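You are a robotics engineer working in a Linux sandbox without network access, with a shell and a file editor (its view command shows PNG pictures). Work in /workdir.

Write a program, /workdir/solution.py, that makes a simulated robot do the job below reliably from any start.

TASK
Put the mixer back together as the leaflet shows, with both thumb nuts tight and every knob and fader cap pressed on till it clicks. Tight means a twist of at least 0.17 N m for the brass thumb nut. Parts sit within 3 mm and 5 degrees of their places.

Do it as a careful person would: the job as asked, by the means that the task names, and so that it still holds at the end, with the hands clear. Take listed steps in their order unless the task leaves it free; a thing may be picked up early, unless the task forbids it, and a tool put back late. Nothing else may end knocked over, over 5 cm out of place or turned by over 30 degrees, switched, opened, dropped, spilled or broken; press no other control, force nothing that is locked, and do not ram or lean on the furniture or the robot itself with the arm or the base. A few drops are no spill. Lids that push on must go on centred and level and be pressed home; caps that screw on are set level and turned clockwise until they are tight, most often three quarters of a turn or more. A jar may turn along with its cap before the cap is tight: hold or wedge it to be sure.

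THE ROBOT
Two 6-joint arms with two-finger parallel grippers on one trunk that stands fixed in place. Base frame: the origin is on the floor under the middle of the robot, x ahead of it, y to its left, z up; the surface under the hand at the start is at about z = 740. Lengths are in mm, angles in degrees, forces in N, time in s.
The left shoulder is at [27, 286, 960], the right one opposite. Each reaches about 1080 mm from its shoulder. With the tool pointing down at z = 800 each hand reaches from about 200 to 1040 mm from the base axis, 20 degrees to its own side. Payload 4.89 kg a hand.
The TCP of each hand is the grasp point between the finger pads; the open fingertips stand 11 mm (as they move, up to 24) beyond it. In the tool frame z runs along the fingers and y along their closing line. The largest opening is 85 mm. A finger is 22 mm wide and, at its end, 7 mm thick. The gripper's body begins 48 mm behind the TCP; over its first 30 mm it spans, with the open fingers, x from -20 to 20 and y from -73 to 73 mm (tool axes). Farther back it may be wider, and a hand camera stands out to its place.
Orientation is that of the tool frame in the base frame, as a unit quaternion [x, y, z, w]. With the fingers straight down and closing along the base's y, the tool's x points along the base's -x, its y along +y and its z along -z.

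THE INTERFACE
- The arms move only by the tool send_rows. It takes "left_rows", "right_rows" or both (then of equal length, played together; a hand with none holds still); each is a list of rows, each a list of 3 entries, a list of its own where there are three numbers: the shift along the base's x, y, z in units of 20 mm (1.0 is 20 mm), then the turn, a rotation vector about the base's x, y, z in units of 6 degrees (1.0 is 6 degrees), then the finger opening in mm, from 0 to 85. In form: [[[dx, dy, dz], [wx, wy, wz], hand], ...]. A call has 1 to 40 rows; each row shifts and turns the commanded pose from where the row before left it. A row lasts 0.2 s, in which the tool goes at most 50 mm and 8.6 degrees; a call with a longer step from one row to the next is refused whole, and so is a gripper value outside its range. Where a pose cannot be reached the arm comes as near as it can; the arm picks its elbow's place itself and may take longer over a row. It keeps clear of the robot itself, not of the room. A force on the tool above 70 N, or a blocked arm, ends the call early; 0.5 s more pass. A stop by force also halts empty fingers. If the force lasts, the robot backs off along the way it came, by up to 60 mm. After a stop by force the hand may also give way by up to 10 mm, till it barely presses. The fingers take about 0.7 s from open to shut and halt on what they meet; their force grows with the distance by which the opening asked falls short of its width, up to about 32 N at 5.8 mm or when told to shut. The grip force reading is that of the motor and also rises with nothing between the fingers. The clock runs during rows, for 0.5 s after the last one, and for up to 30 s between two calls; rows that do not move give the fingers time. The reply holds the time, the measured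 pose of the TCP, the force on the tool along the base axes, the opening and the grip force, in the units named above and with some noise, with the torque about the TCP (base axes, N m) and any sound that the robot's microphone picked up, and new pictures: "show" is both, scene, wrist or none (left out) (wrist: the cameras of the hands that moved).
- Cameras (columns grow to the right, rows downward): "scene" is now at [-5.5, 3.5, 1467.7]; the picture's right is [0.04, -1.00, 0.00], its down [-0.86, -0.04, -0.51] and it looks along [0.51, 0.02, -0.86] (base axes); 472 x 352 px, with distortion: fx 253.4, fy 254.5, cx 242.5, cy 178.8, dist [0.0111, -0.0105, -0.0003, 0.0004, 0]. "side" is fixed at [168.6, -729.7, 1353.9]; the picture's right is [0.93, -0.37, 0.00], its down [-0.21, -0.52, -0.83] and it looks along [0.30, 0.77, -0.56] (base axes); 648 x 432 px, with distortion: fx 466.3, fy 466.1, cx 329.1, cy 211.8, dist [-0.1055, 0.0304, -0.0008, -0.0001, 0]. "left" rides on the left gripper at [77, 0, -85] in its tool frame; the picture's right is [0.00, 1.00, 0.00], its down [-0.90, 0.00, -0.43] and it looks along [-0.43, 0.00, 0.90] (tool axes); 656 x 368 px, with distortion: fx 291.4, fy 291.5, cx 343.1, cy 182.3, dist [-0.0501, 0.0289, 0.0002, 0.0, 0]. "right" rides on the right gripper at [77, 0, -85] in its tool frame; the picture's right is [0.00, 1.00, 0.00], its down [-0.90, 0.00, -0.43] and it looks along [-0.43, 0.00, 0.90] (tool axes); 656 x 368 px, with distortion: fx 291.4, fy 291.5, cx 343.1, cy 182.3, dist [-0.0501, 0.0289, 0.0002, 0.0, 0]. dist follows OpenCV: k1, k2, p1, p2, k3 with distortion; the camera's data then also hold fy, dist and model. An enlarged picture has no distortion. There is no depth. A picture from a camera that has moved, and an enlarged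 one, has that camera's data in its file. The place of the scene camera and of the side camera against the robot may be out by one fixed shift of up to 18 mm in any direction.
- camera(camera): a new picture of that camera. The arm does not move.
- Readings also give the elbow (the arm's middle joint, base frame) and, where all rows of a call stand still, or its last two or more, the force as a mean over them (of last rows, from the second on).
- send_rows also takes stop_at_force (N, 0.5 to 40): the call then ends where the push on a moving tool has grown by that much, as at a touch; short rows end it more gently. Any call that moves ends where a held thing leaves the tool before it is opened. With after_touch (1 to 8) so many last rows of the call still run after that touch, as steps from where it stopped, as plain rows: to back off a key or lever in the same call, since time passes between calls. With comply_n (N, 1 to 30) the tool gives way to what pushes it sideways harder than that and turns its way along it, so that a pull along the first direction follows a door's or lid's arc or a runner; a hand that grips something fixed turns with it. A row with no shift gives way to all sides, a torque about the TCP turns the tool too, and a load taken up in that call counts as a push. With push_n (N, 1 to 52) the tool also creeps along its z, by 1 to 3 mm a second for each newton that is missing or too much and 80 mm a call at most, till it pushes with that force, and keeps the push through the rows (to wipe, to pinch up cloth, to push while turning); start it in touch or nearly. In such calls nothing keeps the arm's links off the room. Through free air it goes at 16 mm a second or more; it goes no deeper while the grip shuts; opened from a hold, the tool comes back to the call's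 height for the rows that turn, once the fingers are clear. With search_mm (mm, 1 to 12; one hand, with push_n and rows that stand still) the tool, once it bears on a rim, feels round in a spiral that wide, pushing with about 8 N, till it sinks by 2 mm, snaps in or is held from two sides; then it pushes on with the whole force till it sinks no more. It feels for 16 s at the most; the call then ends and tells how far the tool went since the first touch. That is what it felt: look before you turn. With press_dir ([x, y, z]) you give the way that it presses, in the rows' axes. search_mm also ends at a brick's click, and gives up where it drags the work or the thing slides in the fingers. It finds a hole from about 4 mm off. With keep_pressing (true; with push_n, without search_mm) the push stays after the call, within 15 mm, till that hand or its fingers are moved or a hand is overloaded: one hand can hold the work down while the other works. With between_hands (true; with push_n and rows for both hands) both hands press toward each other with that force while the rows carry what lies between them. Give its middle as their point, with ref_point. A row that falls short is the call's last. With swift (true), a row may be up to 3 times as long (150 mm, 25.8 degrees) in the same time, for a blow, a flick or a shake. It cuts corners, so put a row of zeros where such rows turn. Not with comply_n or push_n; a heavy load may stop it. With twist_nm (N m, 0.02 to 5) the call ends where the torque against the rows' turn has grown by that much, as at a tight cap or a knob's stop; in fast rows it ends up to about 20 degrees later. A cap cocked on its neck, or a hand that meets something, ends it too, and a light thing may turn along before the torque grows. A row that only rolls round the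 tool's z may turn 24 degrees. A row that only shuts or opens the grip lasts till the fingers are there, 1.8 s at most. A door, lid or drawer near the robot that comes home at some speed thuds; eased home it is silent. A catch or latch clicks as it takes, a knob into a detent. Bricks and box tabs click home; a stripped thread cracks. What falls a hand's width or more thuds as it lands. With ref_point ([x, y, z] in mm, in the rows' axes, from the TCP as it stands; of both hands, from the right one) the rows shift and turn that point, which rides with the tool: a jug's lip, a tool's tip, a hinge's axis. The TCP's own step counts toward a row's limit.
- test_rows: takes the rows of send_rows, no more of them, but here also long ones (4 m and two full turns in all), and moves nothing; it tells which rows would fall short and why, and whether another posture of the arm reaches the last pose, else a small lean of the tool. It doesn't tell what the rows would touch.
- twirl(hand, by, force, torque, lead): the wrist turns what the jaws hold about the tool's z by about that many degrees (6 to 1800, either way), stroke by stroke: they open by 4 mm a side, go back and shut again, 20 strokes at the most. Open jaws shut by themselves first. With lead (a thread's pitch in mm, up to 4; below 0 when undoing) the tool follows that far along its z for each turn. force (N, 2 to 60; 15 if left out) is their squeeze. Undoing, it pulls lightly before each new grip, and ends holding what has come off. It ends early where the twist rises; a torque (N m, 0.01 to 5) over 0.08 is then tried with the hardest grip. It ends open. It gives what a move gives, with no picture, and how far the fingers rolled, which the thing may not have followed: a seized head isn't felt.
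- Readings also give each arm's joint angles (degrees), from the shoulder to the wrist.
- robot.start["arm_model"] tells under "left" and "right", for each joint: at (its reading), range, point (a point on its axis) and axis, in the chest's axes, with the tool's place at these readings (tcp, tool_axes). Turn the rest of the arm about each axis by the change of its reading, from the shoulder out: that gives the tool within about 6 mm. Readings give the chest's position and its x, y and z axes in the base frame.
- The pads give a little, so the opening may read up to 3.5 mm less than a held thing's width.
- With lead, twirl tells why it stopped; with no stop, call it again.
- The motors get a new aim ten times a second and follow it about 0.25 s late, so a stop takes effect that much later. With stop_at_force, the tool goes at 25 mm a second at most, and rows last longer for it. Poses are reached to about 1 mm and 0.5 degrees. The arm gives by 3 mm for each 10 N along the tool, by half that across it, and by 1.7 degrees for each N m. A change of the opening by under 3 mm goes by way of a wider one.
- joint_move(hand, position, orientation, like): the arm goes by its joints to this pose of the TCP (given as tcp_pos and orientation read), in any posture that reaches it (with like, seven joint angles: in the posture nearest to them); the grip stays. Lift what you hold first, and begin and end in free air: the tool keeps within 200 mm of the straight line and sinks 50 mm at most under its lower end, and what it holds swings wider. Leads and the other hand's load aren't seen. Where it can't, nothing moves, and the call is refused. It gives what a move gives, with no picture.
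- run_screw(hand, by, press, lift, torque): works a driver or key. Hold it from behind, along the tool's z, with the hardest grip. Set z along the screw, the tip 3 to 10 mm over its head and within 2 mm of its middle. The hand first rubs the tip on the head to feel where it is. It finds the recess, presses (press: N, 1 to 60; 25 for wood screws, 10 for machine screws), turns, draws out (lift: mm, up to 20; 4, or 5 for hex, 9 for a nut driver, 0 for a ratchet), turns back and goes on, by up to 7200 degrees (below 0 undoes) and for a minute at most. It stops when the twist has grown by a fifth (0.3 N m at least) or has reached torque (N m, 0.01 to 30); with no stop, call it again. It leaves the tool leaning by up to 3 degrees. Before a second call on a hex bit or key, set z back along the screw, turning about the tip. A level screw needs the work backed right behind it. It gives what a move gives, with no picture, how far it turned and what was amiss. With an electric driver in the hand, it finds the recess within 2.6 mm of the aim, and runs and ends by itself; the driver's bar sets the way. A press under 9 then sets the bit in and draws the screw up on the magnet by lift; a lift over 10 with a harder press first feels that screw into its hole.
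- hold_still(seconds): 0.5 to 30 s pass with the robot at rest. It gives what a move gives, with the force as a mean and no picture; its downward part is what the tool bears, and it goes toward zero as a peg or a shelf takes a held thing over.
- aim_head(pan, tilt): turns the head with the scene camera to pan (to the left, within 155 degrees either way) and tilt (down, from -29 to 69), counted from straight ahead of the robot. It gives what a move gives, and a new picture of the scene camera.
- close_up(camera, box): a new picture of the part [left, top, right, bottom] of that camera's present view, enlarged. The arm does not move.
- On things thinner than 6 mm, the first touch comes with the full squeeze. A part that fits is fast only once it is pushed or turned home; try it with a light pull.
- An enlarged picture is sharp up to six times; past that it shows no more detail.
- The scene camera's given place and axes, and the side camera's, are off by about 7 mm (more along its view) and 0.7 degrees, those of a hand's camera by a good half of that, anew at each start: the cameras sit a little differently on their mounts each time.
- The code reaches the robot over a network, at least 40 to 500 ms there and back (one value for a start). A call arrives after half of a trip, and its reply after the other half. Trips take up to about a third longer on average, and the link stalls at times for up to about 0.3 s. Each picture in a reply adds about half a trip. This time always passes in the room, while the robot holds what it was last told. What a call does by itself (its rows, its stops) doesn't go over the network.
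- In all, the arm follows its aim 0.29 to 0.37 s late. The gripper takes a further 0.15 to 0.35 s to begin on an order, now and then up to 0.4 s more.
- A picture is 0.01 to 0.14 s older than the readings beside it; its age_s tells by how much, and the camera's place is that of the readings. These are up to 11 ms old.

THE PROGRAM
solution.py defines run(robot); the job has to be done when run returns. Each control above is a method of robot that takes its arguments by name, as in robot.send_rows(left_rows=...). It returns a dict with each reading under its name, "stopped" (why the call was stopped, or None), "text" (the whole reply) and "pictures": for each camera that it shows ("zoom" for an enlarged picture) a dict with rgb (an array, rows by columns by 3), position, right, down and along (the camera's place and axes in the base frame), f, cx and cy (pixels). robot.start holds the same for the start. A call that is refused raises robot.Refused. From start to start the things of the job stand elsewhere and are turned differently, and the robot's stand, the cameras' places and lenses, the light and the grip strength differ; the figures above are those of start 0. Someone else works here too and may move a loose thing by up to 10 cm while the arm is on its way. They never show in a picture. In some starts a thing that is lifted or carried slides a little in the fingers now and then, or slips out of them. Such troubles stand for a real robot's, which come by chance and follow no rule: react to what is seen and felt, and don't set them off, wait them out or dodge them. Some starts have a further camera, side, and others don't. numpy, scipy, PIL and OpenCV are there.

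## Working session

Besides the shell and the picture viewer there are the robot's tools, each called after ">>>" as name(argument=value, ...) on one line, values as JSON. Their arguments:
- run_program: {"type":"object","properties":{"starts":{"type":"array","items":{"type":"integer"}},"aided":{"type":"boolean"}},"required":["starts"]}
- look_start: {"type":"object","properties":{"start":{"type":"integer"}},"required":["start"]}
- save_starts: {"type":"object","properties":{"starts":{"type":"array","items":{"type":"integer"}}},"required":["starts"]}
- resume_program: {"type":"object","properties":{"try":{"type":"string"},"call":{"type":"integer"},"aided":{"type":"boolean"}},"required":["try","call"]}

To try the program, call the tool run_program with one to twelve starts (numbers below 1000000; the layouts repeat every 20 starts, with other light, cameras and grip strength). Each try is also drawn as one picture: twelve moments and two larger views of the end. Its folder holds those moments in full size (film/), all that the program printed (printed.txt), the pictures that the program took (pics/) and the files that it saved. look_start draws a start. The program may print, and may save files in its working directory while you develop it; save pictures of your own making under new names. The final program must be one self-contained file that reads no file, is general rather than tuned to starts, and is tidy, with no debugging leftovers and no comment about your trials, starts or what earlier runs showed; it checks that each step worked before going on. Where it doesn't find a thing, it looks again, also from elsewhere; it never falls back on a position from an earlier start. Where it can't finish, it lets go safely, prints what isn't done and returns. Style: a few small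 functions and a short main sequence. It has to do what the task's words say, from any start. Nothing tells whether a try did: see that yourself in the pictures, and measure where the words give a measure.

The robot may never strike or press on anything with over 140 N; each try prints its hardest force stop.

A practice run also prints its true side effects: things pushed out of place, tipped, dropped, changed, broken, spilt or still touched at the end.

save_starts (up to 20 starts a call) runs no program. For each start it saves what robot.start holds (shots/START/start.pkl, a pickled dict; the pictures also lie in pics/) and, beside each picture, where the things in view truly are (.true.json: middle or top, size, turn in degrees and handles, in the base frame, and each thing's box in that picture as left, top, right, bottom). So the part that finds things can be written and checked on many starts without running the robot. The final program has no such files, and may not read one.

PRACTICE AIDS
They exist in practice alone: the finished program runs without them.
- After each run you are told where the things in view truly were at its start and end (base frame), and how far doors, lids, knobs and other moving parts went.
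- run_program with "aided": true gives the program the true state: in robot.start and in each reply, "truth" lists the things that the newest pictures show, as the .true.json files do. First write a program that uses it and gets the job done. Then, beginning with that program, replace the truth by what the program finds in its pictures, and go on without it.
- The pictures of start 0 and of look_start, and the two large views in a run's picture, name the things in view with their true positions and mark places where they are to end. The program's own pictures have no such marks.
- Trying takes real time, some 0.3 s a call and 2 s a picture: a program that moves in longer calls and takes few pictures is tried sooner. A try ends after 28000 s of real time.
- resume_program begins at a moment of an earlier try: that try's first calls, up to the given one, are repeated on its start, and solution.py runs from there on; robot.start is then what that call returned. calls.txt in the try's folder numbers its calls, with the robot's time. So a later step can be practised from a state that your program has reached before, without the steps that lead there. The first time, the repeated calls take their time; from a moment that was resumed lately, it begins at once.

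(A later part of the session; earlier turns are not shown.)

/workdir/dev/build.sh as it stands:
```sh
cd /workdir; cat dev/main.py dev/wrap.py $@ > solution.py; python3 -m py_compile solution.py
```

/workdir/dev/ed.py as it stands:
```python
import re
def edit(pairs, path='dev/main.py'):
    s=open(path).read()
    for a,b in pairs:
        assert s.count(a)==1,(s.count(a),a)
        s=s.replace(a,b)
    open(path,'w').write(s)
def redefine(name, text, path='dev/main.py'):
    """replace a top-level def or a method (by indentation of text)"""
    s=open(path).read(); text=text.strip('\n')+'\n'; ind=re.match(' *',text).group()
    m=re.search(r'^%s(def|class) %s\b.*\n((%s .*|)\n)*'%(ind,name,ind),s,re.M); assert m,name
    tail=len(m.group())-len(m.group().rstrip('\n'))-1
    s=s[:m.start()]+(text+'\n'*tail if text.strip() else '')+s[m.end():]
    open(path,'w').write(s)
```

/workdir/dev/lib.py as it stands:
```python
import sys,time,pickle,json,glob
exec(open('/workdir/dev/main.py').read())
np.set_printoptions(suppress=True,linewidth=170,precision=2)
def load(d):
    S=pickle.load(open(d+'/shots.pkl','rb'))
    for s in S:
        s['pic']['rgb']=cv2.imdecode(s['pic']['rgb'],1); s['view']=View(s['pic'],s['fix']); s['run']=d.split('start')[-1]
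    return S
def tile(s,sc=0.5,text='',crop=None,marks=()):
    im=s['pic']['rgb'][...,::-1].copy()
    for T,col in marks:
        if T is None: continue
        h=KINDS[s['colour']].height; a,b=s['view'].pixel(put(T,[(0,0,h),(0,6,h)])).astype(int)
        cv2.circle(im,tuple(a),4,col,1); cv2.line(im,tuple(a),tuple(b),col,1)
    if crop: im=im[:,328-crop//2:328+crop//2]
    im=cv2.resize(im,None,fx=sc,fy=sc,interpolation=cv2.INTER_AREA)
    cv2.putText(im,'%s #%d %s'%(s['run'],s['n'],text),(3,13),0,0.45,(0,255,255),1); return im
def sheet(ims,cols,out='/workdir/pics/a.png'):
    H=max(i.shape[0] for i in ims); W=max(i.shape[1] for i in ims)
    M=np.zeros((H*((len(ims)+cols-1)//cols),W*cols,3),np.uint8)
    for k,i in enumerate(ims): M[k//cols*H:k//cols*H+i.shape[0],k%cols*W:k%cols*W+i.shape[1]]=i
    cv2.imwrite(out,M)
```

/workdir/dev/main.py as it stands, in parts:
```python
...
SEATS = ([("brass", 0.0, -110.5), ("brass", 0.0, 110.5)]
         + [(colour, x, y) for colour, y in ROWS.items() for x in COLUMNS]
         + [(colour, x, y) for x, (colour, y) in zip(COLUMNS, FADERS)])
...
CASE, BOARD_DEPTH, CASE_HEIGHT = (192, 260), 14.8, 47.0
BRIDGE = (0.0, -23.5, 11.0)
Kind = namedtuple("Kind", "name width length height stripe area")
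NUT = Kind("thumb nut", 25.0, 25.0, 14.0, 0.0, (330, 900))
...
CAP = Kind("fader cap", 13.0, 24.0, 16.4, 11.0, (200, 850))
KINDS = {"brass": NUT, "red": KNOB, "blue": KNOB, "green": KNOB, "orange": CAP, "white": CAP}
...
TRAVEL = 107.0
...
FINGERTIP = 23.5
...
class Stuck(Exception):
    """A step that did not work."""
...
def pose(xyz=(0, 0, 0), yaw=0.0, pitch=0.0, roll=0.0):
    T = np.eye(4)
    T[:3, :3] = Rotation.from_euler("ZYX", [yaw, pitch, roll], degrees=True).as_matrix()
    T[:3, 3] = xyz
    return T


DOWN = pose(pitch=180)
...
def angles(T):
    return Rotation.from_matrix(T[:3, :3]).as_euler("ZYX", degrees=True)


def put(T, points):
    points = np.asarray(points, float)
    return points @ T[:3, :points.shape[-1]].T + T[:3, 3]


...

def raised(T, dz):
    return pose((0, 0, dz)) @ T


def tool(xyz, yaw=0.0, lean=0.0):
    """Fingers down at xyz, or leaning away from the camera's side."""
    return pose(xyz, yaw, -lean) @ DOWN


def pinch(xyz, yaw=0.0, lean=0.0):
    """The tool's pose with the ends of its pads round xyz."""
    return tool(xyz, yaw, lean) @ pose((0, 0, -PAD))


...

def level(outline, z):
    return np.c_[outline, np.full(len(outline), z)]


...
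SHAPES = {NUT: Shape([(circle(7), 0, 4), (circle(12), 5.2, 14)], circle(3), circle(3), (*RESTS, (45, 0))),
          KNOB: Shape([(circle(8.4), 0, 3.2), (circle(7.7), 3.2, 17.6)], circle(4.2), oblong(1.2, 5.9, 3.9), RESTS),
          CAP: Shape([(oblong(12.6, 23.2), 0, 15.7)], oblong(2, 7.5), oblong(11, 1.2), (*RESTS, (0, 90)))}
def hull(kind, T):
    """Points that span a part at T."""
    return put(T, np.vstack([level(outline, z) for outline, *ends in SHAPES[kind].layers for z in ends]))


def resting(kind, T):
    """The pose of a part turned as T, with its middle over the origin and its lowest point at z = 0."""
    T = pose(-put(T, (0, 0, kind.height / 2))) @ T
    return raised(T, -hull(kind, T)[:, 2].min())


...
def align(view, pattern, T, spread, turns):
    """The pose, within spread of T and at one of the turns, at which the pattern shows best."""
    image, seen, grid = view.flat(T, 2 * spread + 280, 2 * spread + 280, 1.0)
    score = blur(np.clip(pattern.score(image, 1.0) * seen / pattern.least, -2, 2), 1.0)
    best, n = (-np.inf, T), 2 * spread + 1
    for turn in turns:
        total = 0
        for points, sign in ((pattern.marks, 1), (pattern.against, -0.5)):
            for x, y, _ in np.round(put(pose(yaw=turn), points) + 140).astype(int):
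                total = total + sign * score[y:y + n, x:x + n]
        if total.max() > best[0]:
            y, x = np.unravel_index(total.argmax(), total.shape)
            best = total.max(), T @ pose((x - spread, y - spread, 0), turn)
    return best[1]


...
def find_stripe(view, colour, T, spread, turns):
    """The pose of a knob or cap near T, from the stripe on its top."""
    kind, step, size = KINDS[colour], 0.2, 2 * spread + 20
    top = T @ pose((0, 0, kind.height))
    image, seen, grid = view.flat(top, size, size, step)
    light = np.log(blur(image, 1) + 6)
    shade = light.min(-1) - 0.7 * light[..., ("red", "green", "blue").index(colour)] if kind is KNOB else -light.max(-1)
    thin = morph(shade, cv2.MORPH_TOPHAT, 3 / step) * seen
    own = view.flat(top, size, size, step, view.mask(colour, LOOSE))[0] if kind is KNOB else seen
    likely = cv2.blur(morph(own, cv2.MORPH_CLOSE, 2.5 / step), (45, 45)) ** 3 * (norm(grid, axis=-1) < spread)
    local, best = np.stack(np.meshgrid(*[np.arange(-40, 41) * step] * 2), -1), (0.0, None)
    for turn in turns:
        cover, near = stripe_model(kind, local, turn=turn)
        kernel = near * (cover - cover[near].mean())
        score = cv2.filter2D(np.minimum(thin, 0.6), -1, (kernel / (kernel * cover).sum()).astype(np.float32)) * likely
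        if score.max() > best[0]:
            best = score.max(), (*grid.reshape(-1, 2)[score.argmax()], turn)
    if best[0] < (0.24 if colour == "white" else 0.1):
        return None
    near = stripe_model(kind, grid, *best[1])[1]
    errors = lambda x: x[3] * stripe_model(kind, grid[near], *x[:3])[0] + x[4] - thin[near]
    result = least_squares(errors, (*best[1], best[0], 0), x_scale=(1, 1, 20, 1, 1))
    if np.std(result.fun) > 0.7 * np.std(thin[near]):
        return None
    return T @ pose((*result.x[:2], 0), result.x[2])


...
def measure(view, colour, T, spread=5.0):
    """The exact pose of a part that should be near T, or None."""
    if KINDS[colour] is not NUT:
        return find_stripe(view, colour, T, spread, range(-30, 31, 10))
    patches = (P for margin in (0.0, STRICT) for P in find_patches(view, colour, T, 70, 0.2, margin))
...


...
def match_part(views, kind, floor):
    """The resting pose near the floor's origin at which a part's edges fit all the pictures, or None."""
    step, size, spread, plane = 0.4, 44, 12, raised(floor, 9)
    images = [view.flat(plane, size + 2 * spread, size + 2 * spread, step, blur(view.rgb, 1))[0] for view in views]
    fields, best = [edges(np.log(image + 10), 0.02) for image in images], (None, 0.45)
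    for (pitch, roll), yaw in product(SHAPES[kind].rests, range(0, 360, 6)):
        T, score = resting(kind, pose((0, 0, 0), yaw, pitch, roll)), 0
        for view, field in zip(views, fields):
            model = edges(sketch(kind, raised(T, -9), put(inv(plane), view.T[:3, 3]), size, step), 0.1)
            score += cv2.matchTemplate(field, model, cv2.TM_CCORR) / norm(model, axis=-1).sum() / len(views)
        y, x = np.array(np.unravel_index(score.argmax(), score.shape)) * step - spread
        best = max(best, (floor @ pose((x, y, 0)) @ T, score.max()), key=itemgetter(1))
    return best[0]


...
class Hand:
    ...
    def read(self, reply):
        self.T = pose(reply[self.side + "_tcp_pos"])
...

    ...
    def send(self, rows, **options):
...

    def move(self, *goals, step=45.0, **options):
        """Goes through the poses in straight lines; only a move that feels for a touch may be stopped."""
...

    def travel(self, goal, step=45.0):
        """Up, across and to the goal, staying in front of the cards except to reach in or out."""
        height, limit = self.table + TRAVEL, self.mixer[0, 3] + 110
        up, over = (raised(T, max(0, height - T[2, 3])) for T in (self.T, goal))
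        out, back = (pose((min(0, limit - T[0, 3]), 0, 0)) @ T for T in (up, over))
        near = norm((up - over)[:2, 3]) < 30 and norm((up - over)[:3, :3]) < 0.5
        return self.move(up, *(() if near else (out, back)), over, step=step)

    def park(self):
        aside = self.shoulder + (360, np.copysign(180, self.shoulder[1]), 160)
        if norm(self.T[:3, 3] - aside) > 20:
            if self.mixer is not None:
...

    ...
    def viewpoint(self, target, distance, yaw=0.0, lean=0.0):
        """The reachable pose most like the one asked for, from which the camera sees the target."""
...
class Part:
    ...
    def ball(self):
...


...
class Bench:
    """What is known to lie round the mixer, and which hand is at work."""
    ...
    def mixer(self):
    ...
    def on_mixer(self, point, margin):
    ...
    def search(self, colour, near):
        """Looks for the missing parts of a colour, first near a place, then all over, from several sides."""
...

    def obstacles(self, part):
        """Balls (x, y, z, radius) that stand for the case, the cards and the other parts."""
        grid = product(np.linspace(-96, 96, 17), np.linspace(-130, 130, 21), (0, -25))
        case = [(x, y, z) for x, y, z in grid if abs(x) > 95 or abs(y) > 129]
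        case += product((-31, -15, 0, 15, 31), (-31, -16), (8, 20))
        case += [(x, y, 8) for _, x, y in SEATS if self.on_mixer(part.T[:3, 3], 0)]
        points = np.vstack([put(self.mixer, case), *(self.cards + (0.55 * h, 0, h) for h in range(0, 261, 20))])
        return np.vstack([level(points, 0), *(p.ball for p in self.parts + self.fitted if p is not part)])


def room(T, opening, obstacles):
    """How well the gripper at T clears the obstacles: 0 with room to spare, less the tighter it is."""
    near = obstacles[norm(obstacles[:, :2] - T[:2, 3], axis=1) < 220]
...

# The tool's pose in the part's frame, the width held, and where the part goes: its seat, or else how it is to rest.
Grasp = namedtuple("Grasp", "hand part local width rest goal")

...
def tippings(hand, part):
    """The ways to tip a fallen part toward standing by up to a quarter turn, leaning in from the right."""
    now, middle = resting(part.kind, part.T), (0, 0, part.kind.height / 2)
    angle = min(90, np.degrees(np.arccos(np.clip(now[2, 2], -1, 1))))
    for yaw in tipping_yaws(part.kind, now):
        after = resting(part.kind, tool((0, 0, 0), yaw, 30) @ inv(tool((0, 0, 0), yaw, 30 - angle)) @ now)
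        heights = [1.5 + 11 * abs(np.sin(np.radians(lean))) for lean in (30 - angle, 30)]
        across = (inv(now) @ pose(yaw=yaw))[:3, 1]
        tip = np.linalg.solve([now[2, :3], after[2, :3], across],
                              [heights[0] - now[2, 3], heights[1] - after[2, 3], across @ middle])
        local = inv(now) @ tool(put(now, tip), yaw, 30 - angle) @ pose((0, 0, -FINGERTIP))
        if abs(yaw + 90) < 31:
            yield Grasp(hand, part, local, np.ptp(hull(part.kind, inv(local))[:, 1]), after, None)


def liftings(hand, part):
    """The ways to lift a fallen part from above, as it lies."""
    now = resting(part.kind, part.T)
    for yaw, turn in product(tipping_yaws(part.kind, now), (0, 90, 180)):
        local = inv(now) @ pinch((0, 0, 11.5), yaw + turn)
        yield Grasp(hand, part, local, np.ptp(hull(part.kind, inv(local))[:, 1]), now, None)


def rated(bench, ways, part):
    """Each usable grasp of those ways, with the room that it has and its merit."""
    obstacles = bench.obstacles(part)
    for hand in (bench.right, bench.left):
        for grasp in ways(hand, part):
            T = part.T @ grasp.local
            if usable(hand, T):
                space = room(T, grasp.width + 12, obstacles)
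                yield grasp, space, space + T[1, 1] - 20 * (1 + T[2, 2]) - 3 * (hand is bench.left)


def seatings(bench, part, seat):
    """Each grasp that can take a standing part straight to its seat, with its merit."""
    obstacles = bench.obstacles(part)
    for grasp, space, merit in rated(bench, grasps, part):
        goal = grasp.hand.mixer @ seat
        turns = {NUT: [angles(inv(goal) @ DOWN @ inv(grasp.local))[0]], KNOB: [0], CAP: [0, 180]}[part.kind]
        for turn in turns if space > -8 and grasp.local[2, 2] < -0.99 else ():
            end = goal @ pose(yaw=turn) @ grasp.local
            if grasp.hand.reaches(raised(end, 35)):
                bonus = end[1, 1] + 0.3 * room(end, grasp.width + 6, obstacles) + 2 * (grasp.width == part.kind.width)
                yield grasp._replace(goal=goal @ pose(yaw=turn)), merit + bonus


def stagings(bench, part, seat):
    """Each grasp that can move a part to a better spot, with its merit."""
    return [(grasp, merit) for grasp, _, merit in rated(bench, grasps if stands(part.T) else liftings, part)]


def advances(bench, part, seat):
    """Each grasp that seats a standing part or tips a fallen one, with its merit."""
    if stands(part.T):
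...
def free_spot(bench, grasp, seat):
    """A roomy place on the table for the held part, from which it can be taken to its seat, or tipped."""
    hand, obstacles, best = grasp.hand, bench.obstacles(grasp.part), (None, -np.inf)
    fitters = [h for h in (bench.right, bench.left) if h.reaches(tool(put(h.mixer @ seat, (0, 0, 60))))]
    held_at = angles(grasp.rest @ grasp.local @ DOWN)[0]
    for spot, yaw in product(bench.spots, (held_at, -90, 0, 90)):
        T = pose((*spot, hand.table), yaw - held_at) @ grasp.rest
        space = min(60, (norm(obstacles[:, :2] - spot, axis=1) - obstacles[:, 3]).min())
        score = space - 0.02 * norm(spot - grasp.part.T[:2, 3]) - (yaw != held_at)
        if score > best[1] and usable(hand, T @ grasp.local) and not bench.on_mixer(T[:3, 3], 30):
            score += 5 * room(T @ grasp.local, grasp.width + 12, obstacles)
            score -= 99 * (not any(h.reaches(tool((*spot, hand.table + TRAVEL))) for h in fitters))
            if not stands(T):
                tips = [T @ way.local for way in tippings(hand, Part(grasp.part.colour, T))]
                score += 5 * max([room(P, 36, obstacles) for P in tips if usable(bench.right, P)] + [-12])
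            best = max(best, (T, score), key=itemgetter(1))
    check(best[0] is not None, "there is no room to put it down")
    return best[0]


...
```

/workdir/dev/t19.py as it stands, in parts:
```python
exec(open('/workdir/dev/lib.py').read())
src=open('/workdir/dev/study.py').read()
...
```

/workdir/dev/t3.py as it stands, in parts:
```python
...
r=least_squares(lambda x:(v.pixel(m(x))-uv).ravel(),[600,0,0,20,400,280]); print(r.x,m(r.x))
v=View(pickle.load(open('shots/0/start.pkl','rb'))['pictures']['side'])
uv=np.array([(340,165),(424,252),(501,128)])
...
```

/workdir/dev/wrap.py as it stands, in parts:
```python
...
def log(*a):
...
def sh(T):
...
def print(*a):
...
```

View /workdir/pics/a.png

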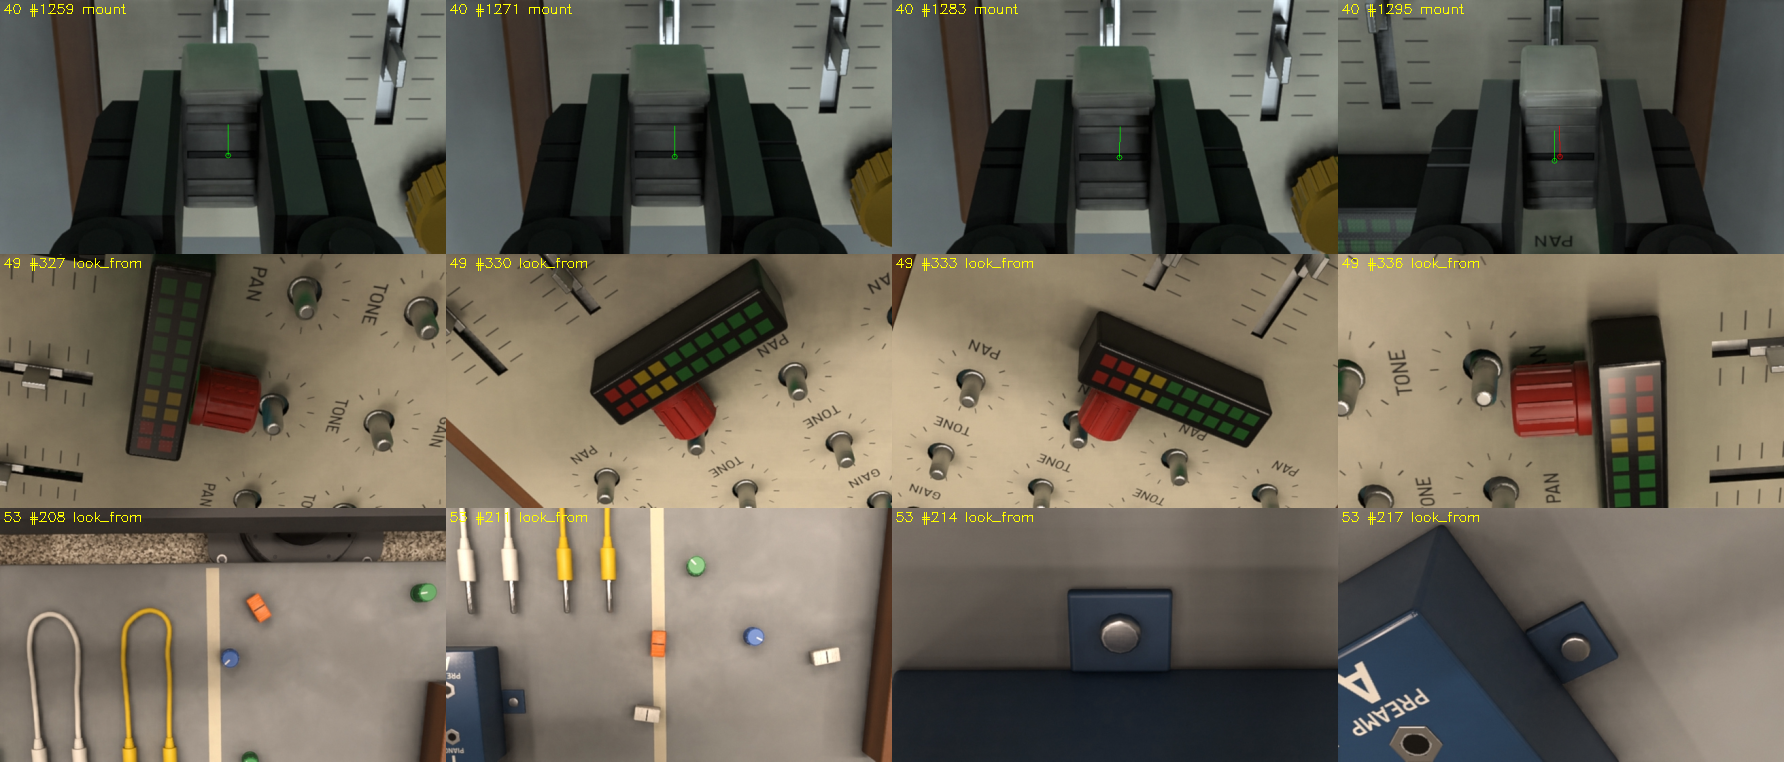

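```bash
cd /workdir; cat > dev/t22.py <<'E'
exec(open('/workdir/dev/lib.py').read())
src=open('dev/main.py').read()
import re
f=re.search(r'def find_stripe.*?\n\n\n',src,re.S).group().replace('    if best[0] < (0.24','    print("best",round(best[0],3),end=" ")\n    if 0 and best[0] < (0.24').replace('    if np.std(result.fun) > 0.7','    print("res",round(np.std(result.fun)/np.std(thin[near]),2))\n    if np.std(result.fun) > 0.7')
exec(f)
f=re.search(r'def match_part.*?\n\n\n',src,re.S).group().replace('(None, 0.45)','(None,0)').replace('return best[0]','return best')
exec(f)
S=load('runs/017_start40')
for s in S:
    if s['n'] in (1259,1271,1283,1295): measure(s['view'],'white',s['guess'])
del S
import collections
for r in (49,42,40,47,37,52,54):
    S=load('runs/017_start%d'%r); G=collections.OrderedDict()
    for s in S:
        if 'note' in s: G.setdefault(s['note'],[]).append(s)
    seen=[]
    for n,g in G.items():
        at=g[0]['at']
        if any(norm(at-a)<5 for a in seen): continue
        seen.append(at)
        if len(seen)>7: break
        T,sc=match_part([s['view'] for s in g],KINDS[g[0]['colour']],pose(at-(0,0,8)))
        print(r,n,g[0]['colour'],at.round(),len(g),round(sc,2),np.round(T[2,2],1))
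E
python3 dev/t22.py 2>&1 | tail -60
cat > dev/x2.py <<'E'
def experiment(robot):
    b=Bench(robot); b.left.park(); h=b.right
    h.move(tool((500,-200,950)), tool((500,-200,950),-90,-60))
    shown=0
    for yaw in (-60,-90,-120):
      for y in (-350,-150,50,250):
        line=''
        for x in (250,350,550,650,700,750,800,850):
            rows=[]; a=h.T
            for g in (tool((x,y,860),yaw,-60),tool((x,y,763),yaw,-60)):
                rows.append([((g-a)[:3,3]/20).tolist(),(Rotation.from_matrix(g[:3,:3]@a[:3,:3].T).as_rotvec(degrees=True)/6).tolist(),85]); a=g
            r=robot.r.test_rows(right_rows=rows); t=r['text']
            bad='short' in t and 'no row' not in t.lower() and 'none' not in t.lower()[:40]
            log(yaw,x,y,t[:400].replace('\n',' '))
    print(list(r.keys()))
E
sh dev/build.sh dev/x2.py
```

```text
best 0.534 res 0.73
best 0.549 res 0.7
best 0.53 res 0.71
best 0.576 res 0.39
49 129 red [582. 133. 795.] 4 0.54 0.0
49 149 red [422. -60. 748.] 4 0.61 0.0
49 170 red [423. -88. 748.] 4 0.77 1.0
49 208 red [487. 181. 795.] 4 0.44 0.0
49 292 red [472. 165. 795.] 4 0.39 1.0
49 348 red [496. -51. 748.] 4 0.81 1.0
42 166 red [231. -78. 747.] 4 0.84 1.0
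42 189 red [349. -62. 794.] 4 0.77 1.0
42 317 green [406.  23. 794.] 4 0.53 0.0
42 1244 orange [350.  18. 794.] 4 0.78 1.0
40 128 red [479. -58. 795.] 4 0.48 1.0
40 210 red [454. -74. 795.] 4 0.63 0.0
40 1146 blue [347. -65. 795.] 4 0.63 0.0
40 1166 blue [ 343. -216.  748.] 4 0.65 0.0
40 1339 orange [ 329. -175.  748.] 4 0.77 1.0
40 1361 orange [374. -50. 795.] 4 0.41 0.0
40 1427 orange [518. 123. 795.] 4 0.27 0.0
47 111 brass [502. 114. 795.] 4 0.1 0.0
47 123 brass [514.  -7. 748.] 4 0.76 1.0
47 190 red [474.  82. 795.] 4 0.74 1.0
47 267 blue [524. 114. 795.] 4 0.64 0.0
47 654 blue [556.  -1. 748.] 4 0.64 0.0
47 790 white [319. 139. 748.] 4 0.73 1.0
47 836 orange [385.  92. 795.] 4 0.77 1.0
37 91 brass [289. -22. 748.] 4 0.79 1.0
37 151 red [ 372. -135.  748.] 4 0.66 0.0
37 171 red [ 335. -211.  748.] 4 0.65 0.0
37 255 red [ 417. -133.  748.] 4 0.81 1.0
37 305 blue [ 581. -175.  748.] 4 0.73 -1.0
37 325 blue [ 432. -200.  748.] 4 0.67 0.0
37 483 orange [406.  48. 795.] 4 0.78 -1.0
52 218 blue [303. -41. 748.] 4 0.79 1.0
52 273 green [478.  96. 795.] 4 0.6 1.0
52 1563 orange [364. -64. 748.] 4 0.8 1.0
54 250 red [494. -59. 748.] 4 0.83 1.0
54 305 blue [612.  58. 795.] 4 0.75 1.0
54 1659 orange [485. 101. 795.] 4 0.73 1.0
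54 1712 white [486. 171. 795.] 4 0.3 1.0
54 1724 white [560. 171. 795.] 4 0.29 0.0
54 1736 white [561.  22. 795.] 4 0.25 0.0
54 1748 white [460. -24. 748.] 4 0.63 1.0
```

>>> run_program(starts=[43], aided=true)

```text
start 43: the program ran to its end; ended at 13 s after 98 calls; force stops 0; side effects: none; picture: runs/019_start43/film.png
truly, at the start (base frame, mm): open mixer middle [832.0, 117.0, 770.0], turned -92.0 degrees; mixer faceplate middle [792.0, 356.0, 751.0], turned -91.0 degrees; brass thumb nut middle [1056.0, -133.0, 747.0], turned -82.0 degrees; brass thumb nut middle [880.0, -58.0, 747.0], turned 81.0 degrees; red mixer knob middle [781.0, -105.0, 749.0], turned -154.0 degrees; red mixer knob middle [903.0, -16.0, 749.0], turned -158.0 degrees; red mixer knob middle [682.0, -65.0, 749.0], turned -179.0 degrees; red mixer knob middle [801.0, -67.0, 749.0], turned -167.0 degrees; blue mixer knob middle [741.0, -163.0, 749.0], turned -28.0 degrees; blue mixer knob middle [932.0, -201.0, 749.0], turned -62.0 degrees; blue mixer knob middle [1017.0, -203.0, 749.0], turned 167.0 degrees; blue mixer knob middle [889.0, -186.0, 749.0], turned 175.0 degrees; green mixer knob middle [736.0, -25.0, 749.0], turned 102.0 degrees; green mixer knob middle [946.0, -158.0, 749.0], turned 97.0 degrees; green mixer knob middle [810.0, -144.0, 749.0], turned -176.0 degrees; green mixer knob middle [942.0, -15.0, 749.0], turned -126.0 degrees
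truly, at the end (base frame, mm): open mixer middle [832.0, 117.0, 770.0], turned -92.0 degrees; mixer faceplate middle [792.0, 356.0, 751.0], turned -91.0 degrees; brass thumb nut middle [1056.0, -133.0, 747.0], turned -82.0 degrees; brass thumb nut middle [880.0, -58.0, 747.0], turned 81.0 degrees; red mixer knob middle [781.0, -105.0, 749.0], turned -154.0 degrees; red mixer knob middle [903.0, -16.0, 749.0], turned -158.0 degrees; red mixer knob middle [682.0, -65.0, 749.0], turned -179.0 degrees; red mixer knob middle [801.0, -67.0, 749.0], turned -167.0 degrees; blue mixer knob middle [741.0, -163.0, 749.0], turned -28.0 degrees; blue mixer knob middle [932.0, -201.0, 749.0], turned -62.0 degrees; blue mixer knob middle [1017.0, -203.0, 749.0], turned 167.0 degrees; blue mixer knob middle [889.0, -186.0, 749.0], turned 175.0 degrees; green mixer knob middle [736.0, -25.0, 749.0], turned 102.0 degrees; green mixer knob middle [946.0, -158.0, 749.0], turned 97.0 degrees; green mixer knob middle [810.0, -144.0, 749.0], turned -176.0 degrees; green mixer knob middle [942.0, -15.0, 749.0], turned -126.0 degrees
#2 ['stopped', 'text', 'every row is in reach', 'truth', 'pictures']
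```

```bash
cd /workdir; python3 - <<'E'
import collections,re
D=collections.OrderedDict(); T=collections.Counter()
for l in open('runs/019_start43/log.txt'):
    p=l.split(None,5)
    if len(p)<6 or not p[2].lstrip('-').isdigit(): continue
    ok='short' not in p[5]
    D.setdefault((p[2],p[4]),[]).append(p[3] if ok else '---'); T[re.sub(r'[-\d.]+','#',p[5])[:330]]+=1
for k,v in D.items(): print(k,' '.join(v))
for t,c in T.most_common(5): print(c,t)
E
```

```text
('-60', '-350') 250 350 550 650 700 750 800 ---
('-60', '-150') 250 350 550 650 700 750 800 ---
('-60', '50') 250 350 550 650 700 750 800 ---
('-60', '250') 250 350 550 650 700 --- --- ---
('-90', '-350') --- 350 550 650 700 750 800 850
('-90', '-150') --- 350 550 650 700 750 800 850
('-90', '50') --- 350 550 650 700 750 800 850
('-90', '250') 250 350 550 650 700 750 800 ---
('-120', '-350') --- --- 550 650 700 750 800 850
('-120', '-150') --- --- 550 650 700 750 800 850
('-120', '50') --- --- 550 650 700 750 800 850
('-120', '250') --- 350 550 650 700 750 800 850
79 every row is in reach

4 right hand would fall short: row #, # (row #: joint # at its end (# is at the shoulder); short by # mm and # degrees; no clear posture reaches the last pose from here; it does with the tool turned by [#, #, #] degrees about the base axes)

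4 right hand would fall short: row #, # (row #: the arm would meet the robot's body; short by # mm and # degrees; no clear posture reaches the last pose from here; it does with the tool turned by [#, #, #] degrees about the base axes)

3 right hand would fall short: row #, # (row #: joint # at its end (# is at the shoulder); short by # mm and # degrees; no clear posture reaches the last pose from here)

3 right hand would fall short: row # (row #: the arm would meet the robot's body; short by # mm and # degrees; no clear posture reaches the last pose from here; it does with the tool turned by [#, #, #] degrees about the base axes)
```

```bash
cd /workdir; cat > dev/x2.py <<'E'
def experiment(robot):
    b=Bench(robot); b.left.park(); h=b.right; h.park(); h.mixer=b.left.mixer=pose((791,119,787),-92)
    def say(tag):
        r=h.send([[[0,0,0],[0,0,0],85]]); print(tag,sh(h.T),r['right_joint angles'])
    for yaw in (-90,-30,30,90):
        h.travel(h.viewpoint(np.array([812,-39,748.]),240,yaw,15)); say(yaw)
    r=h.travel(tool((812,-57,763),-90,-60)); say('over'); log(r['text'][:900])
    r=h.move(tool((812,-57,830),-90,-60)); say('down'); log(r['text'][:900])
E
sh dev/build.sh dev/x2.py
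```

```text
(no output)
```

>>> run_program(starts=[43], aided=true)

```text
start 43: the program ran to its end; ended at 29 s after 14 calls; force stops 0; side effects: none; picture: runs/020_start43/film.png
truly, at the start (base frame, mm): open mixer middle [832.0, 117.0, 770.0], turned -92.0 degrees; mixer faceplate middle [792.0, 356.0, 751.0], turned -91.0 degrees; brass thumb nut middle [1056.0, -133.0, 747.0], turned -82.0 degrees; brass thumb nut middle [880.0, -58.0, 747.0], turned 81.0 degrees; red mixer knob middle [781.0, -105.0, 749.0], turned -154.0 degrees; red mixer knob middle [903.0, -16.0, 749.0], turned -158.0 degrees; red mixer knob middle [682.0, -65.0, 749.0], turned -179.0 degrees; red mixer knob middle [801.0, -67.0, 749.0], turned -167.0 degrees; blue mixer knob middle [741.0, -163.0, 749.0], turned -28.0 degrees; blue mixer knob middle [932.0, -201.0, 749.0], turned -62.0 degrees; blue mixer knob middle [1017.0, -203.0, 749.0], turned 167.0 degrees; blue mixer knob middle [889.0, -186.0, 749.0], turned 175.0 degrees; green mixer knob middle [736.0, -25.0, 749.0], turned 102.0 degrees; green mixer knob middle [946.0, -158.0, 749.0], turned 97.0 degrees; green mixer knob middle [810.0, -144.0, 749.0], turned -176.0 degrees; green mixer knob middle [942.0, -15.0, 749.0], turned -126.0 degrees
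truly, at the end (base frame, mm): open mixer middle [832.0, 117.0, 770.0], turned -92.0 degrees; mixer faceplate middle [792.0, 356.0, 751.0], turned -91.0 degrees; brass thumb nut middle [1056.0, -133.0, 747.0], turned -82.0 degrees; brass thumb nut middle [880.0, -58.0, 747.0], turned 81.0 degrees; red mixer knob middle [781.0, -105.0, 749.0], turned -154.0 degrees; red mixer knob middle [903.0, -16.0, 749.0], turned -158.0 degrees; red mixer knob middle [682.0, -65.0, 749.0], turned -179.0 degrees; red mixer knob middle [801.0, -67.0, 749.0], turned -167.0 degrees; blue mixer knob middle [741.0, -163.0, 749.0], turned -28.0 degrees; blue mixer knob middle [932.0, -201.0, 749.0], turned -62.0 degrees; blue mixer knob middle [1017.0, -203.0, 749.0], turned 167.0 degrees; blue mixer knob middle [889.0, -186.0, 749.0], turned 175.0 degrees; green mixer knob middle [736.0, -25.0, 749.0], turned 102.0 degrees; green mixer knob middle [946.0, -158.0, 749.0], turned 97.0 degrees; green mixer knob middle [810.0, -144.0, 749.0], turned -176.0 degrees; green mixer knob middle [942.0, -15.0, 749.0], turned -126.0 degrees
#4 -90 [812.6 -14.2 883.9][-90.   -9.8  -0.4] [21.9, 62.1, 0.0, 32.2, 90.2, 98.9, 112.3]
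#6 -30 [778.4 -20.1 889.5][-29.9 -14.9   0.4] [23.2, 47.6, 0.0, 63.3, 120.3, 101.6, 52.0]
#8 30 [779.6 -58.2 887. ][ 29.9 -15.1  -0.3] [16.1, 42.1, 0.0, 75.2, 132.1, 86.8, -13.3]
#10 90 [812.4 -76.6 887.4][ 89.8 -15.1   0. ] [10.8, 48.8, 0.0, 59.7, 111.5, 75.2, -78.6]
#12 over [810.6 -68.6 868.4][ 8.5 18.8  0.1] [15.1, 76.2, 0.0, 3.8, 61.3, 87.8, 6.3]
#14 down [808.7 -69.2 866.4][ 5.6 19.8  0.5] [14.7, 76.8, 0.0, 3.0, 60.3, 86.4, 8.6]
```

```bash
cd /workdir; cut -c1-420 runs/020_start43/log.txt | grep -v "^left\|^right_\|^chest\|^head\|^time" | head -30
```

```text
   4   10.8 PRINT -90 [812.6 -14.2 883.9][-90.   -9.8  -0.4] [21.9, 62.1, 0.0, 32.2, 90.2, 98.9, 112.3]
   6   14.5 PRINT -30 [778.4 -20.1 889.5][-29.9 -14.9   0.4] [23.2, 47.6, 0.0, 63.3, 120.3, 101.6, 52.0]
   8   18.2 PRINT 30 [779.6 -58.2 887. ][ 29.9 -15.1  -0.3] [16.1, 42.1, 0.0, 75.2, 132.1, 86.8, -13.3]
  10   21.9 PRINT 90 [812.4 -76.6 887.4][ 89.8 -15.1   0. ] [10.8, 48.8, 0.0, 59.7, 111.5, 75.2, -78.6]
  12   26.9 PRINT over [810.6 -68.6 868.4][ 8.5 18.8  0.1] [15.1, 76.2, 0.0, 3.8, 61.3, 87.8, 6.3]
  12   26.9 time_s: 26.0
right hand out of reach, approached as far as the arm can: row 17 (row 17: joint 3 at its end (1 is at the shoulder); short by 2.0 mm and 6.0 degrees)
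right joints allow a turn about the tool's z of: [160.0, -180.0]
  14   28.6 PRINT down [808.7 -69.2 866.4][ 5.6 19.8  0.5] [14.7, 76.8, 0.0, 3.0, 60.3, 86.4, 8.6]
  14   28.6 time_s: 27.7
right hand out of reach, approached as far as the arm can: row 1 (row 1: joint 3 at its end (1 is at the shoulder); short by 3.0 mm and 3.0 degrees)
right joints allow a turn about the tool's z of: [160.0, -180.0]
```

```bash
cd /workdir; cat > /tmp/e.py <<'E'
import sys; sys.path.insert(0,'dev')
from ed import *
edit([('''def raised(T, dz):''','''def apart(A, B):
    """How far two poses differ, a degree counting about as much as a millimetre."""
    return norm((A - B)[:3] * (40, 40, 40, 1))


def raised(T, dz):'''),
('BRIDGE = (0.0, -23.5, 11.0)\n','BRIDGE, BRIDGE_SIZE = (0.0, -23.5, 11.0), (66.0, 16.0, 21.0)\n'),
('''> 0.7 * np.std(thin[near])''','''> 0.78 * np.std(thin[near])'''),
('(None, 0.45)','(None, 0.36)'),
('''# The tool's pose in the part's frame, the width held, and where the part goes: its seat, or else how it is to rest.
Grasp = namedtuple("Grasp", "hand part local width rest goal")''',
'''# The tool's pose in the part's frame, the width held, the opening before, how the part is to rest, and its seat.
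Grasp = namedtuple("Grasp", "hand part local width opening rest goal")'''),
('''            yield Grasp(hand, part, local, np.ptp(hull(part.kind, inv(local))[:, 1]), after, None)''',
'''            yield grasp_at(hand, part, local, after)'''),
('''space = room(T, grasp.width + 12, obstacles)''','''space = room(T, grasp.width, grasp.opening, obstacles)'''),
('''        for turn in turns if space > -8 and grasp.local[2, 2] < -0.99 else ():''','''        for turn in turns if space > -7 else ():'''),
('''                bonus = end[1, 1] + 0.3 * room(end, grasp.width + 6, obstacles) + 2 * (grasp.width == part.kind.width)
''','''                bonus = end[1, 1] + 0.3 * room(end, grasp.width, grasp.width + 6, obstacles) - 0.18 * grasp.width
'''),
('''5 * room(T @ grasp.local, grasp.width + 12, obstacles)''','''5 * room(T @ grasp.local, grasp.width, grasp.width + 12, obstacles)'''),
('''max([room(P, 36, obstacles) for''','''max([room(P, 16, 36, obstacles) for'''),
])
redefine('travel','''
    def travel(self, goal, step=45.0):
        """Up, across and to over the goal, in front of the cards; nearer to the robot if the arm falls short."""
        for limit in (self.mixer[0, 3] + 110, min(self.mixer[0, 3] + 110, 650)):
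            up, over = (raised(T, max(0, self.table + TRAVEL - T[2, 3])) for T in (self.T, goal))
            out, back = (pose((min(0, limit - T[0, 3]), 0, 0)) @ T for T in (up, over))
            near = norm((up - over)[:2, 3]) < 30 and norm((up - over)[:3, :3]) < 0.5
            self.move(up, *(() if near else (out, back)), over, step=step)
            if apart(self.T, over) < 12:
                break
''')
redefine('obstacles','''
    def obstacles(self, part):
        """Balls (x, y, z, radius) and points that stand for the mixer, the cards and the other parts."""
        others = [p for p in self.parts + self.fitted if p is not part]
        shafts = [(x, y, z) for _, x, y in SEATS for z in (3, 10.5) if self.on_mixer(part.T[:3, 3], 0)]
        points = np.vstack([put(self.mixer, walls(*CASE, (-30, -15, 0))),
                            put(self.mixer, walls(*BRIDGE_SIZE[:2], (7, 14, BRIDGE_SIZE[2])) + (0, BRIDGE[1], 0)),
                            *(self.cards + (0.55 * h, 0, h) for h in range(0, 261, 20)),
                            *(hull(p.kind, p.T)[::1 if p.kind is CAP else 4] for p in others)])
        return np.vstack([level(points, 0), level(put(self.mixer, np.reshape(shafts, (-1, 3))), 3.5),
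                          *(p.ball for p in others)])
''')
edit([('''def level(outline, z):''','''def walls(sx, sy, heights):
    """Points along the sides of a box."""
    grid = product(*(np.linspace(-s / 2, s / 2, int(s / 5) + 1) for s in (sx, sy)), heights)
    return np.array([(x, y, z) for x, y, z in grid if abs(x) == sx / 2 or abs(y) == sy / 2])


def level(outline, z):''')])
redefine('room','''
def room(T, width, opening, obstacles):
    """How well the gripper at T, closing from the opening to the width, clears the obstacles: 0 at best."""
    near = obstacles[norm(obstacles[:, :2] - T[:2, 3], axis=1) < 220]
    points = put(inv(T), near[:, :3])[:, None]
    points[..., 1] = abs(points[..., 1])
    lows = np.array([(-11, width / 2 + 1.5, -10), (-20, 0, -78), (-40, 0, -222), (23, 0, -120)])
    highs = np.array([(11, opening / 2 + 7.5, FINGERTIP), (20, opening / 2 + 30, -10), (40, 55, -78), (107, 45, -60)])
    beyond = np.maximum(points - highs, np.where(lows == 0, -np.inf, lows - points))
    gaps = norm(np.maximum(beyond, 0), axis=-1) + np.minimum(beyond.max(-1), 0) - near[:, 3:]
    return min(0.0, gaps.min(initial=np.inf) - 8)
''')
redefine('grasps','''
def grasp_at(hand, part, local, rest, play=12.0):
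    width = np.ptp(hull(part.kind, inv(local))[:, 1])
    return Grasp(hand, part, local, width, width + play, rest, None)


def grasps(hand, part):
    """The ways to hold a standing part squarely from above."""
    for turn in range(0, 360, 90 if part.kind is CAP else 6):
        yield grasp_at(hand, part, pinch((0, 0, 13), turn), resting(part.kind, part.T))
''')
redefine('liftings','''
def liftings(hand, part):
    """The ways to lift a part as it lies: also askew, leaning, with the pads' edge, or barely open."""
    now = resting(part.kind, part.T)
    x, y = now[:2, abs(now[2, :2]).argmin()]
    for turn, lean, shift in product(range(0, 360, 15), (0, -20, 20, -35, 35), (0, -7, 7)):
        point = (shift, 0, 12.5 + 6 * abs(np.sin(np.radians(lean))))
        local = inv(now) @ pose(yaw=np.degrees(np.arctan2(y, x)) + turn) @ pinch(point, 0, lean)
        yield from (grasp_at(hand, part, local, now, play) for play in (12, 7, 4))
''')
redefine('stagings','''
def stagings(bench, part, seat):
    """Each grasp that can move a part to a better spot, with its merit."""
    for grasp, _, merit in rated(bench, liftings, part):
        off_middle = abs(put(inv(grasp.local), (0, 0, part.kind.height / 2))[0])
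        yield grasp, merit + 0.25 * grasp.opening - 0.5 * grasp.width - 0.15 * off_middle
''')
redefine('plan','''
def plan(bench, parts, seat, failed):
    """The best next grasp for one of the parts, unlike the tool poses that have failed."""
    chance = np.random.default_rng(len(failed))
    for ways in (advances, stagings):
        options = [(grasp, merit + min(len(failed), 3) * chance.random())
                   for part in parts for grasp, merit in ways(bench, part, seat)
                   if all(apart(part.T @ grasp.local, T) > 8 for T in failed)]
        if options:
            return max(options, key=itemgetter(1))[0]
    raise Stuck("no hand reaches it")
''')
E
python3 /tmp/e.py; cat dev/t21.py | head -30
cat > dev/t23.py <<'E'
exec(open('/workdir/dev/lib.py').read())
class R: start=pickle.load(open('shots/0/start.pkl','rb'))
rng=np.random.default_rng(1); out=[]; t0=time.time()
def gap(part,obs):
    q=put(inv(part.T),obs[:,:3]); k=part.kind
    if k is CAP: d=abs(q-(0,0,7.85))-(6.3,11.6,7.85)
    else: d=np.c_[norm(q[:,:2],axis=1)-(12 if k is NUT else 8),abs(q[:,2]-k.height/2)-k.height/2]
    return (norm(np.maximum(d,0),axis=1)+np.minimum(d.max(1),0)-obs[:,3]).min()
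for i in range(int(sys.argv[1])):
    b=Bench(R); M=pose((480,60,787),rng.choice([-90,180,0,90]))
    b.left.mixer=b.right.mixer=M; k=rng.integers(0,18); c=SEATS[k][0]
    b.fitted=[Part(cc,M@pose((x,y,0.5))) for cc,x,y in SEATS[:k]]
    while 1:
        kind=KINDS[c]; rest=SHAPES[kind].rests[rng.choice([0,0,1,2,2,2,len(SHAPES[kind].rests)-1])]
        p=Part(c,M@pose((rng.uniform(-85,85),rng.uniform(-118,118),0))@resting(kind,pose((0,0,0),rng.uniform(0,360),*rest)))
        obs=b.obstacles(p); obs=obs[obs[:,2]>788]
        g=gap(p,obs); l=put(inv(M),p.ball[:3])
        if 0<g<(1.5 if i%2 else 99) and not (abs(l[0])<33 and abs(l[1]+23.5)<8) and all(norm(p.ball[:2]-f.ball[:2])>12 for f in b.fitted): break
    b.parts=[p]; G=plan(b,[p],pose((*SEATS[k][1:],0)),[]); T=p.T@G.local
    cl=room(T,G.width,G.opening,b.obstacles(p))+8; out.append(cl)
    if cl<1: print(k,c,rest,l.round(),'gap %.1f clear %.1f w %.0f play %.0f lean %.0f'%(g,cl,G.width,G.opening-G.width,angles(T@DOWN)[1]),G.goal is not None)
out=np.array(out); print([(t,(out>t).mean().round(2)) for t in (-1,0,0.5,1,2)],(time.time()-t0)/len(out))
E
python3 dev/t23.py 60 2>&1 | tail -30
```

```text
# offline: planner on fallen parts
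exec(open('/workdir/dev/t12.py').read().split("if __name__")[0].replace("b.scan(c[:2]); im","pass; im"))
S=[s for s in load('runs/015_start36') if 'scan' in s['tag']][:6]; M=S[0]['mixer']
class R: pass
b=Bench.__new__(Bench); b.parts,b.fitted,b.spots,b.cards=[],[],[],np.zeros((0,3))
for side,y in (('left',420),('right',-420)):
    h=Hand.__new__(Hand); h.side=side; h.shoulder=np.array([60,y,960.]); h.mixer=M; h.park=lambda:0; setattr(b,side,h)
it=iter(S); b.right.look_from=lambda *a: next(it)['view']; b.left.look_from=b.right.look_from
b.survey(); print(len(b.parts),len(b.spots),len(b.cards))
def show(g): return '%s w%.1f tool %s %s rest %s'%(g.hand.side,g.width,(g.part.T@g.local)[:3,3].round(),angles(g.part.T@g.local@DOWN).round(),g.rest[:3,2].round(1))
for colour,rot,xy in (('red',(30,90,0),(480,-200)),('brass',(0,180,0),(700,60)),('white',(20,0,90),(520,100)),('orange',(50,180,0),(500,330)),('brass',(200,45,0),(380,-10))):
    part=Part(colour,pose(b.floor(b.right,xy))@resting(KINDS[colour],pose((0,0,0),*rot))); print(colour,rot,xy)
    for k in range(6):
        t=time.time(); g=plan(b,[part],pose((0,0,0)),0)
        if g.goal is not None: print('   seat',show(g),round(time.time()-t,1)); break
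        T=free_spot(b,g,pose()); print('  ',show(g),'->',T[:3,3].round(),angles(T@g.local@DOWN).round(),'tipz',round(put(T@g.local,(0,0,23.5))[2]-b.right.table,1),round(time.time()-t,1)); part=Part(colour,T)
11 green (90, 0) [-37.  51.   8.] gap 1.3 clear -0.7 w 21 play 12 lean -0 False
7 blue (0, 0) [-49.  61.  10.] gap 0.7 clear -0.3 w 17 play 12 lean -0 False
12 green (90, 0) [-4. 20.  8.] gap 1.0 clear -1.3 w 18 play 4 lean 0 False
16 orange (90, 0) [-3. 60.  6.] gap 1.2 clear -4.1 w 21 play 12 lean -0 False
17 white (90, 0) [-1. 19.  6.] gap 0.3 clear -1.3 w 26 play 12 lean -0 False
12 green (90, 0) [43. 54.  8.] gap 0.5 clear -0.6 w 17 play 4 lean 0 False
8 blue (90, 0) [ 23. 101.   8.] gap 0.6 clear -0.0 w 21 play 12 lean -0 False
16 orange (90, 0) [ 3. 64.  6.] gap 0.2 clear -1.7 w 16 play 4 lean -0 False
14 white (180, 0) [-25.  -8.   7.] gap 0.5 clear -1.9 w 23 play 12 lean -0 False
[(-1, np.float64(0.92)), (0, np.float64(0.85)), (0.5, np.float64(0.85)), (1, np.float64(0.85)), (2, np.float64(0.82))] 0.602718464533488
```

```bash
cd /workdir; python3 - <<'E'
import sys; sys.path.insert(0,'dev')
from ed import *
redefine('stagings','''
def stagings(bench, part, seat):
    """Each grasp that can move a part to a better spot, with its merit."""
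    for grasp, space, merit in rated(bench, liftings, part):
        off_middle = abs(put(inv(grasp.local), (0, 0, part.kind.height / 2))[0])
        yield grasp, merit + 4 * min(0, space + 6.5) + 0.25 * grasp.opening - 0.5 * grasp.width - 0.15 * off_middle
''')
E
python3 dev/t23.py 150 2>&1 | tail -30
```

```text
7 blue (0, 0) [-49.  61.  10.] gap 0.7 clear -0.3 w 17 play 12 lean -0 False
12 green (90, 0) [-4. 20.  8.] gap 1.0 clear -1.3 w 18 play 4 lean 0 False
16 orange (90, 0) [-3. 60.  6.] gap 1.2 clear -3.0 w 16 play 4 lean -0 False
17 white (90, 0) [-1. 19.  6.] gap 0.3 clear -1.3 w 26 play 12 lean -0 False
12 green (90, 0) [43. 54.  8.] gap 0.5 clear -0.6 w 17 play 4 lean 0 False
8 blue (90, 0) [ 23. 101.   8.] gap 0.6 clear -0.0 w 21 play 12 lean -0 False
16 orange (90, 0) [ 3. 64.  6.] gap 0.2 clear -1.7 w 16 play 4 lean -0 False
14 white (180, 0) [-25.  -8.   7.] gap 0.5 clear 0.4 w 26 play 4 lean -0 False
10 green (90, 0) [-42.  30.   8.] gap 1.3 clear -0.7 w 20 play 4 lean -0 False
7 blue (90, 0) [34. 61.  8.] gap 2.7 clear -1.1 w 18 play 4 lean 0 False
16 orange (0, 90) [42. 68. 12.] gap 0.9 clear 0.2 w 19 play 7 lean 0 False
13 green (90, 0) [-8. 25.  8.] gap 0.0 clear -1.2 w 23 play 7 lean -0 False
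17 white (0, 0) [-37. -83.   9.] gap 1.0 clear -2.5 w 26 play 12 lean -0 False
13 green (90, 0) [-34.  32.   8.] gap 0.0 clear -1.7 w 17 play 7 lean -0 False
17 white (0, 0) [-67.  56.   9.] gap 1.2 clear -0.2 w 26 play 12 lean -0 False
17 white (0, 0) [-24.  -5.   9.] gap 1.2 clear 0.8 w 26 play 4 lean -0 False
16 orange (90, 0) [35. 65.  6.] gap 1.2 clear -3.3 w 23 play 12 lean 20 False
15 orange (0, 90) [10. 57. 12.] gap 0.4 clear -1.0 w 16 play 12 lean -0 False
13 green (0, 0) [-16.  96.  10.] gap 1.1 clear 0.2 w 17 play 4 lean 20 False
13 green (0, 0) [40. 53. 10.] gap 3.4 clear 0.4 w 17 play 7 lean -0 False
[(-1, np.float64(0.94)), (0, np.float64(0.9)), (0.5, np.float64(0.87)), (1, np.float64(0.87)), (2, np.float64(0.79))] 0.6453665637969971
```

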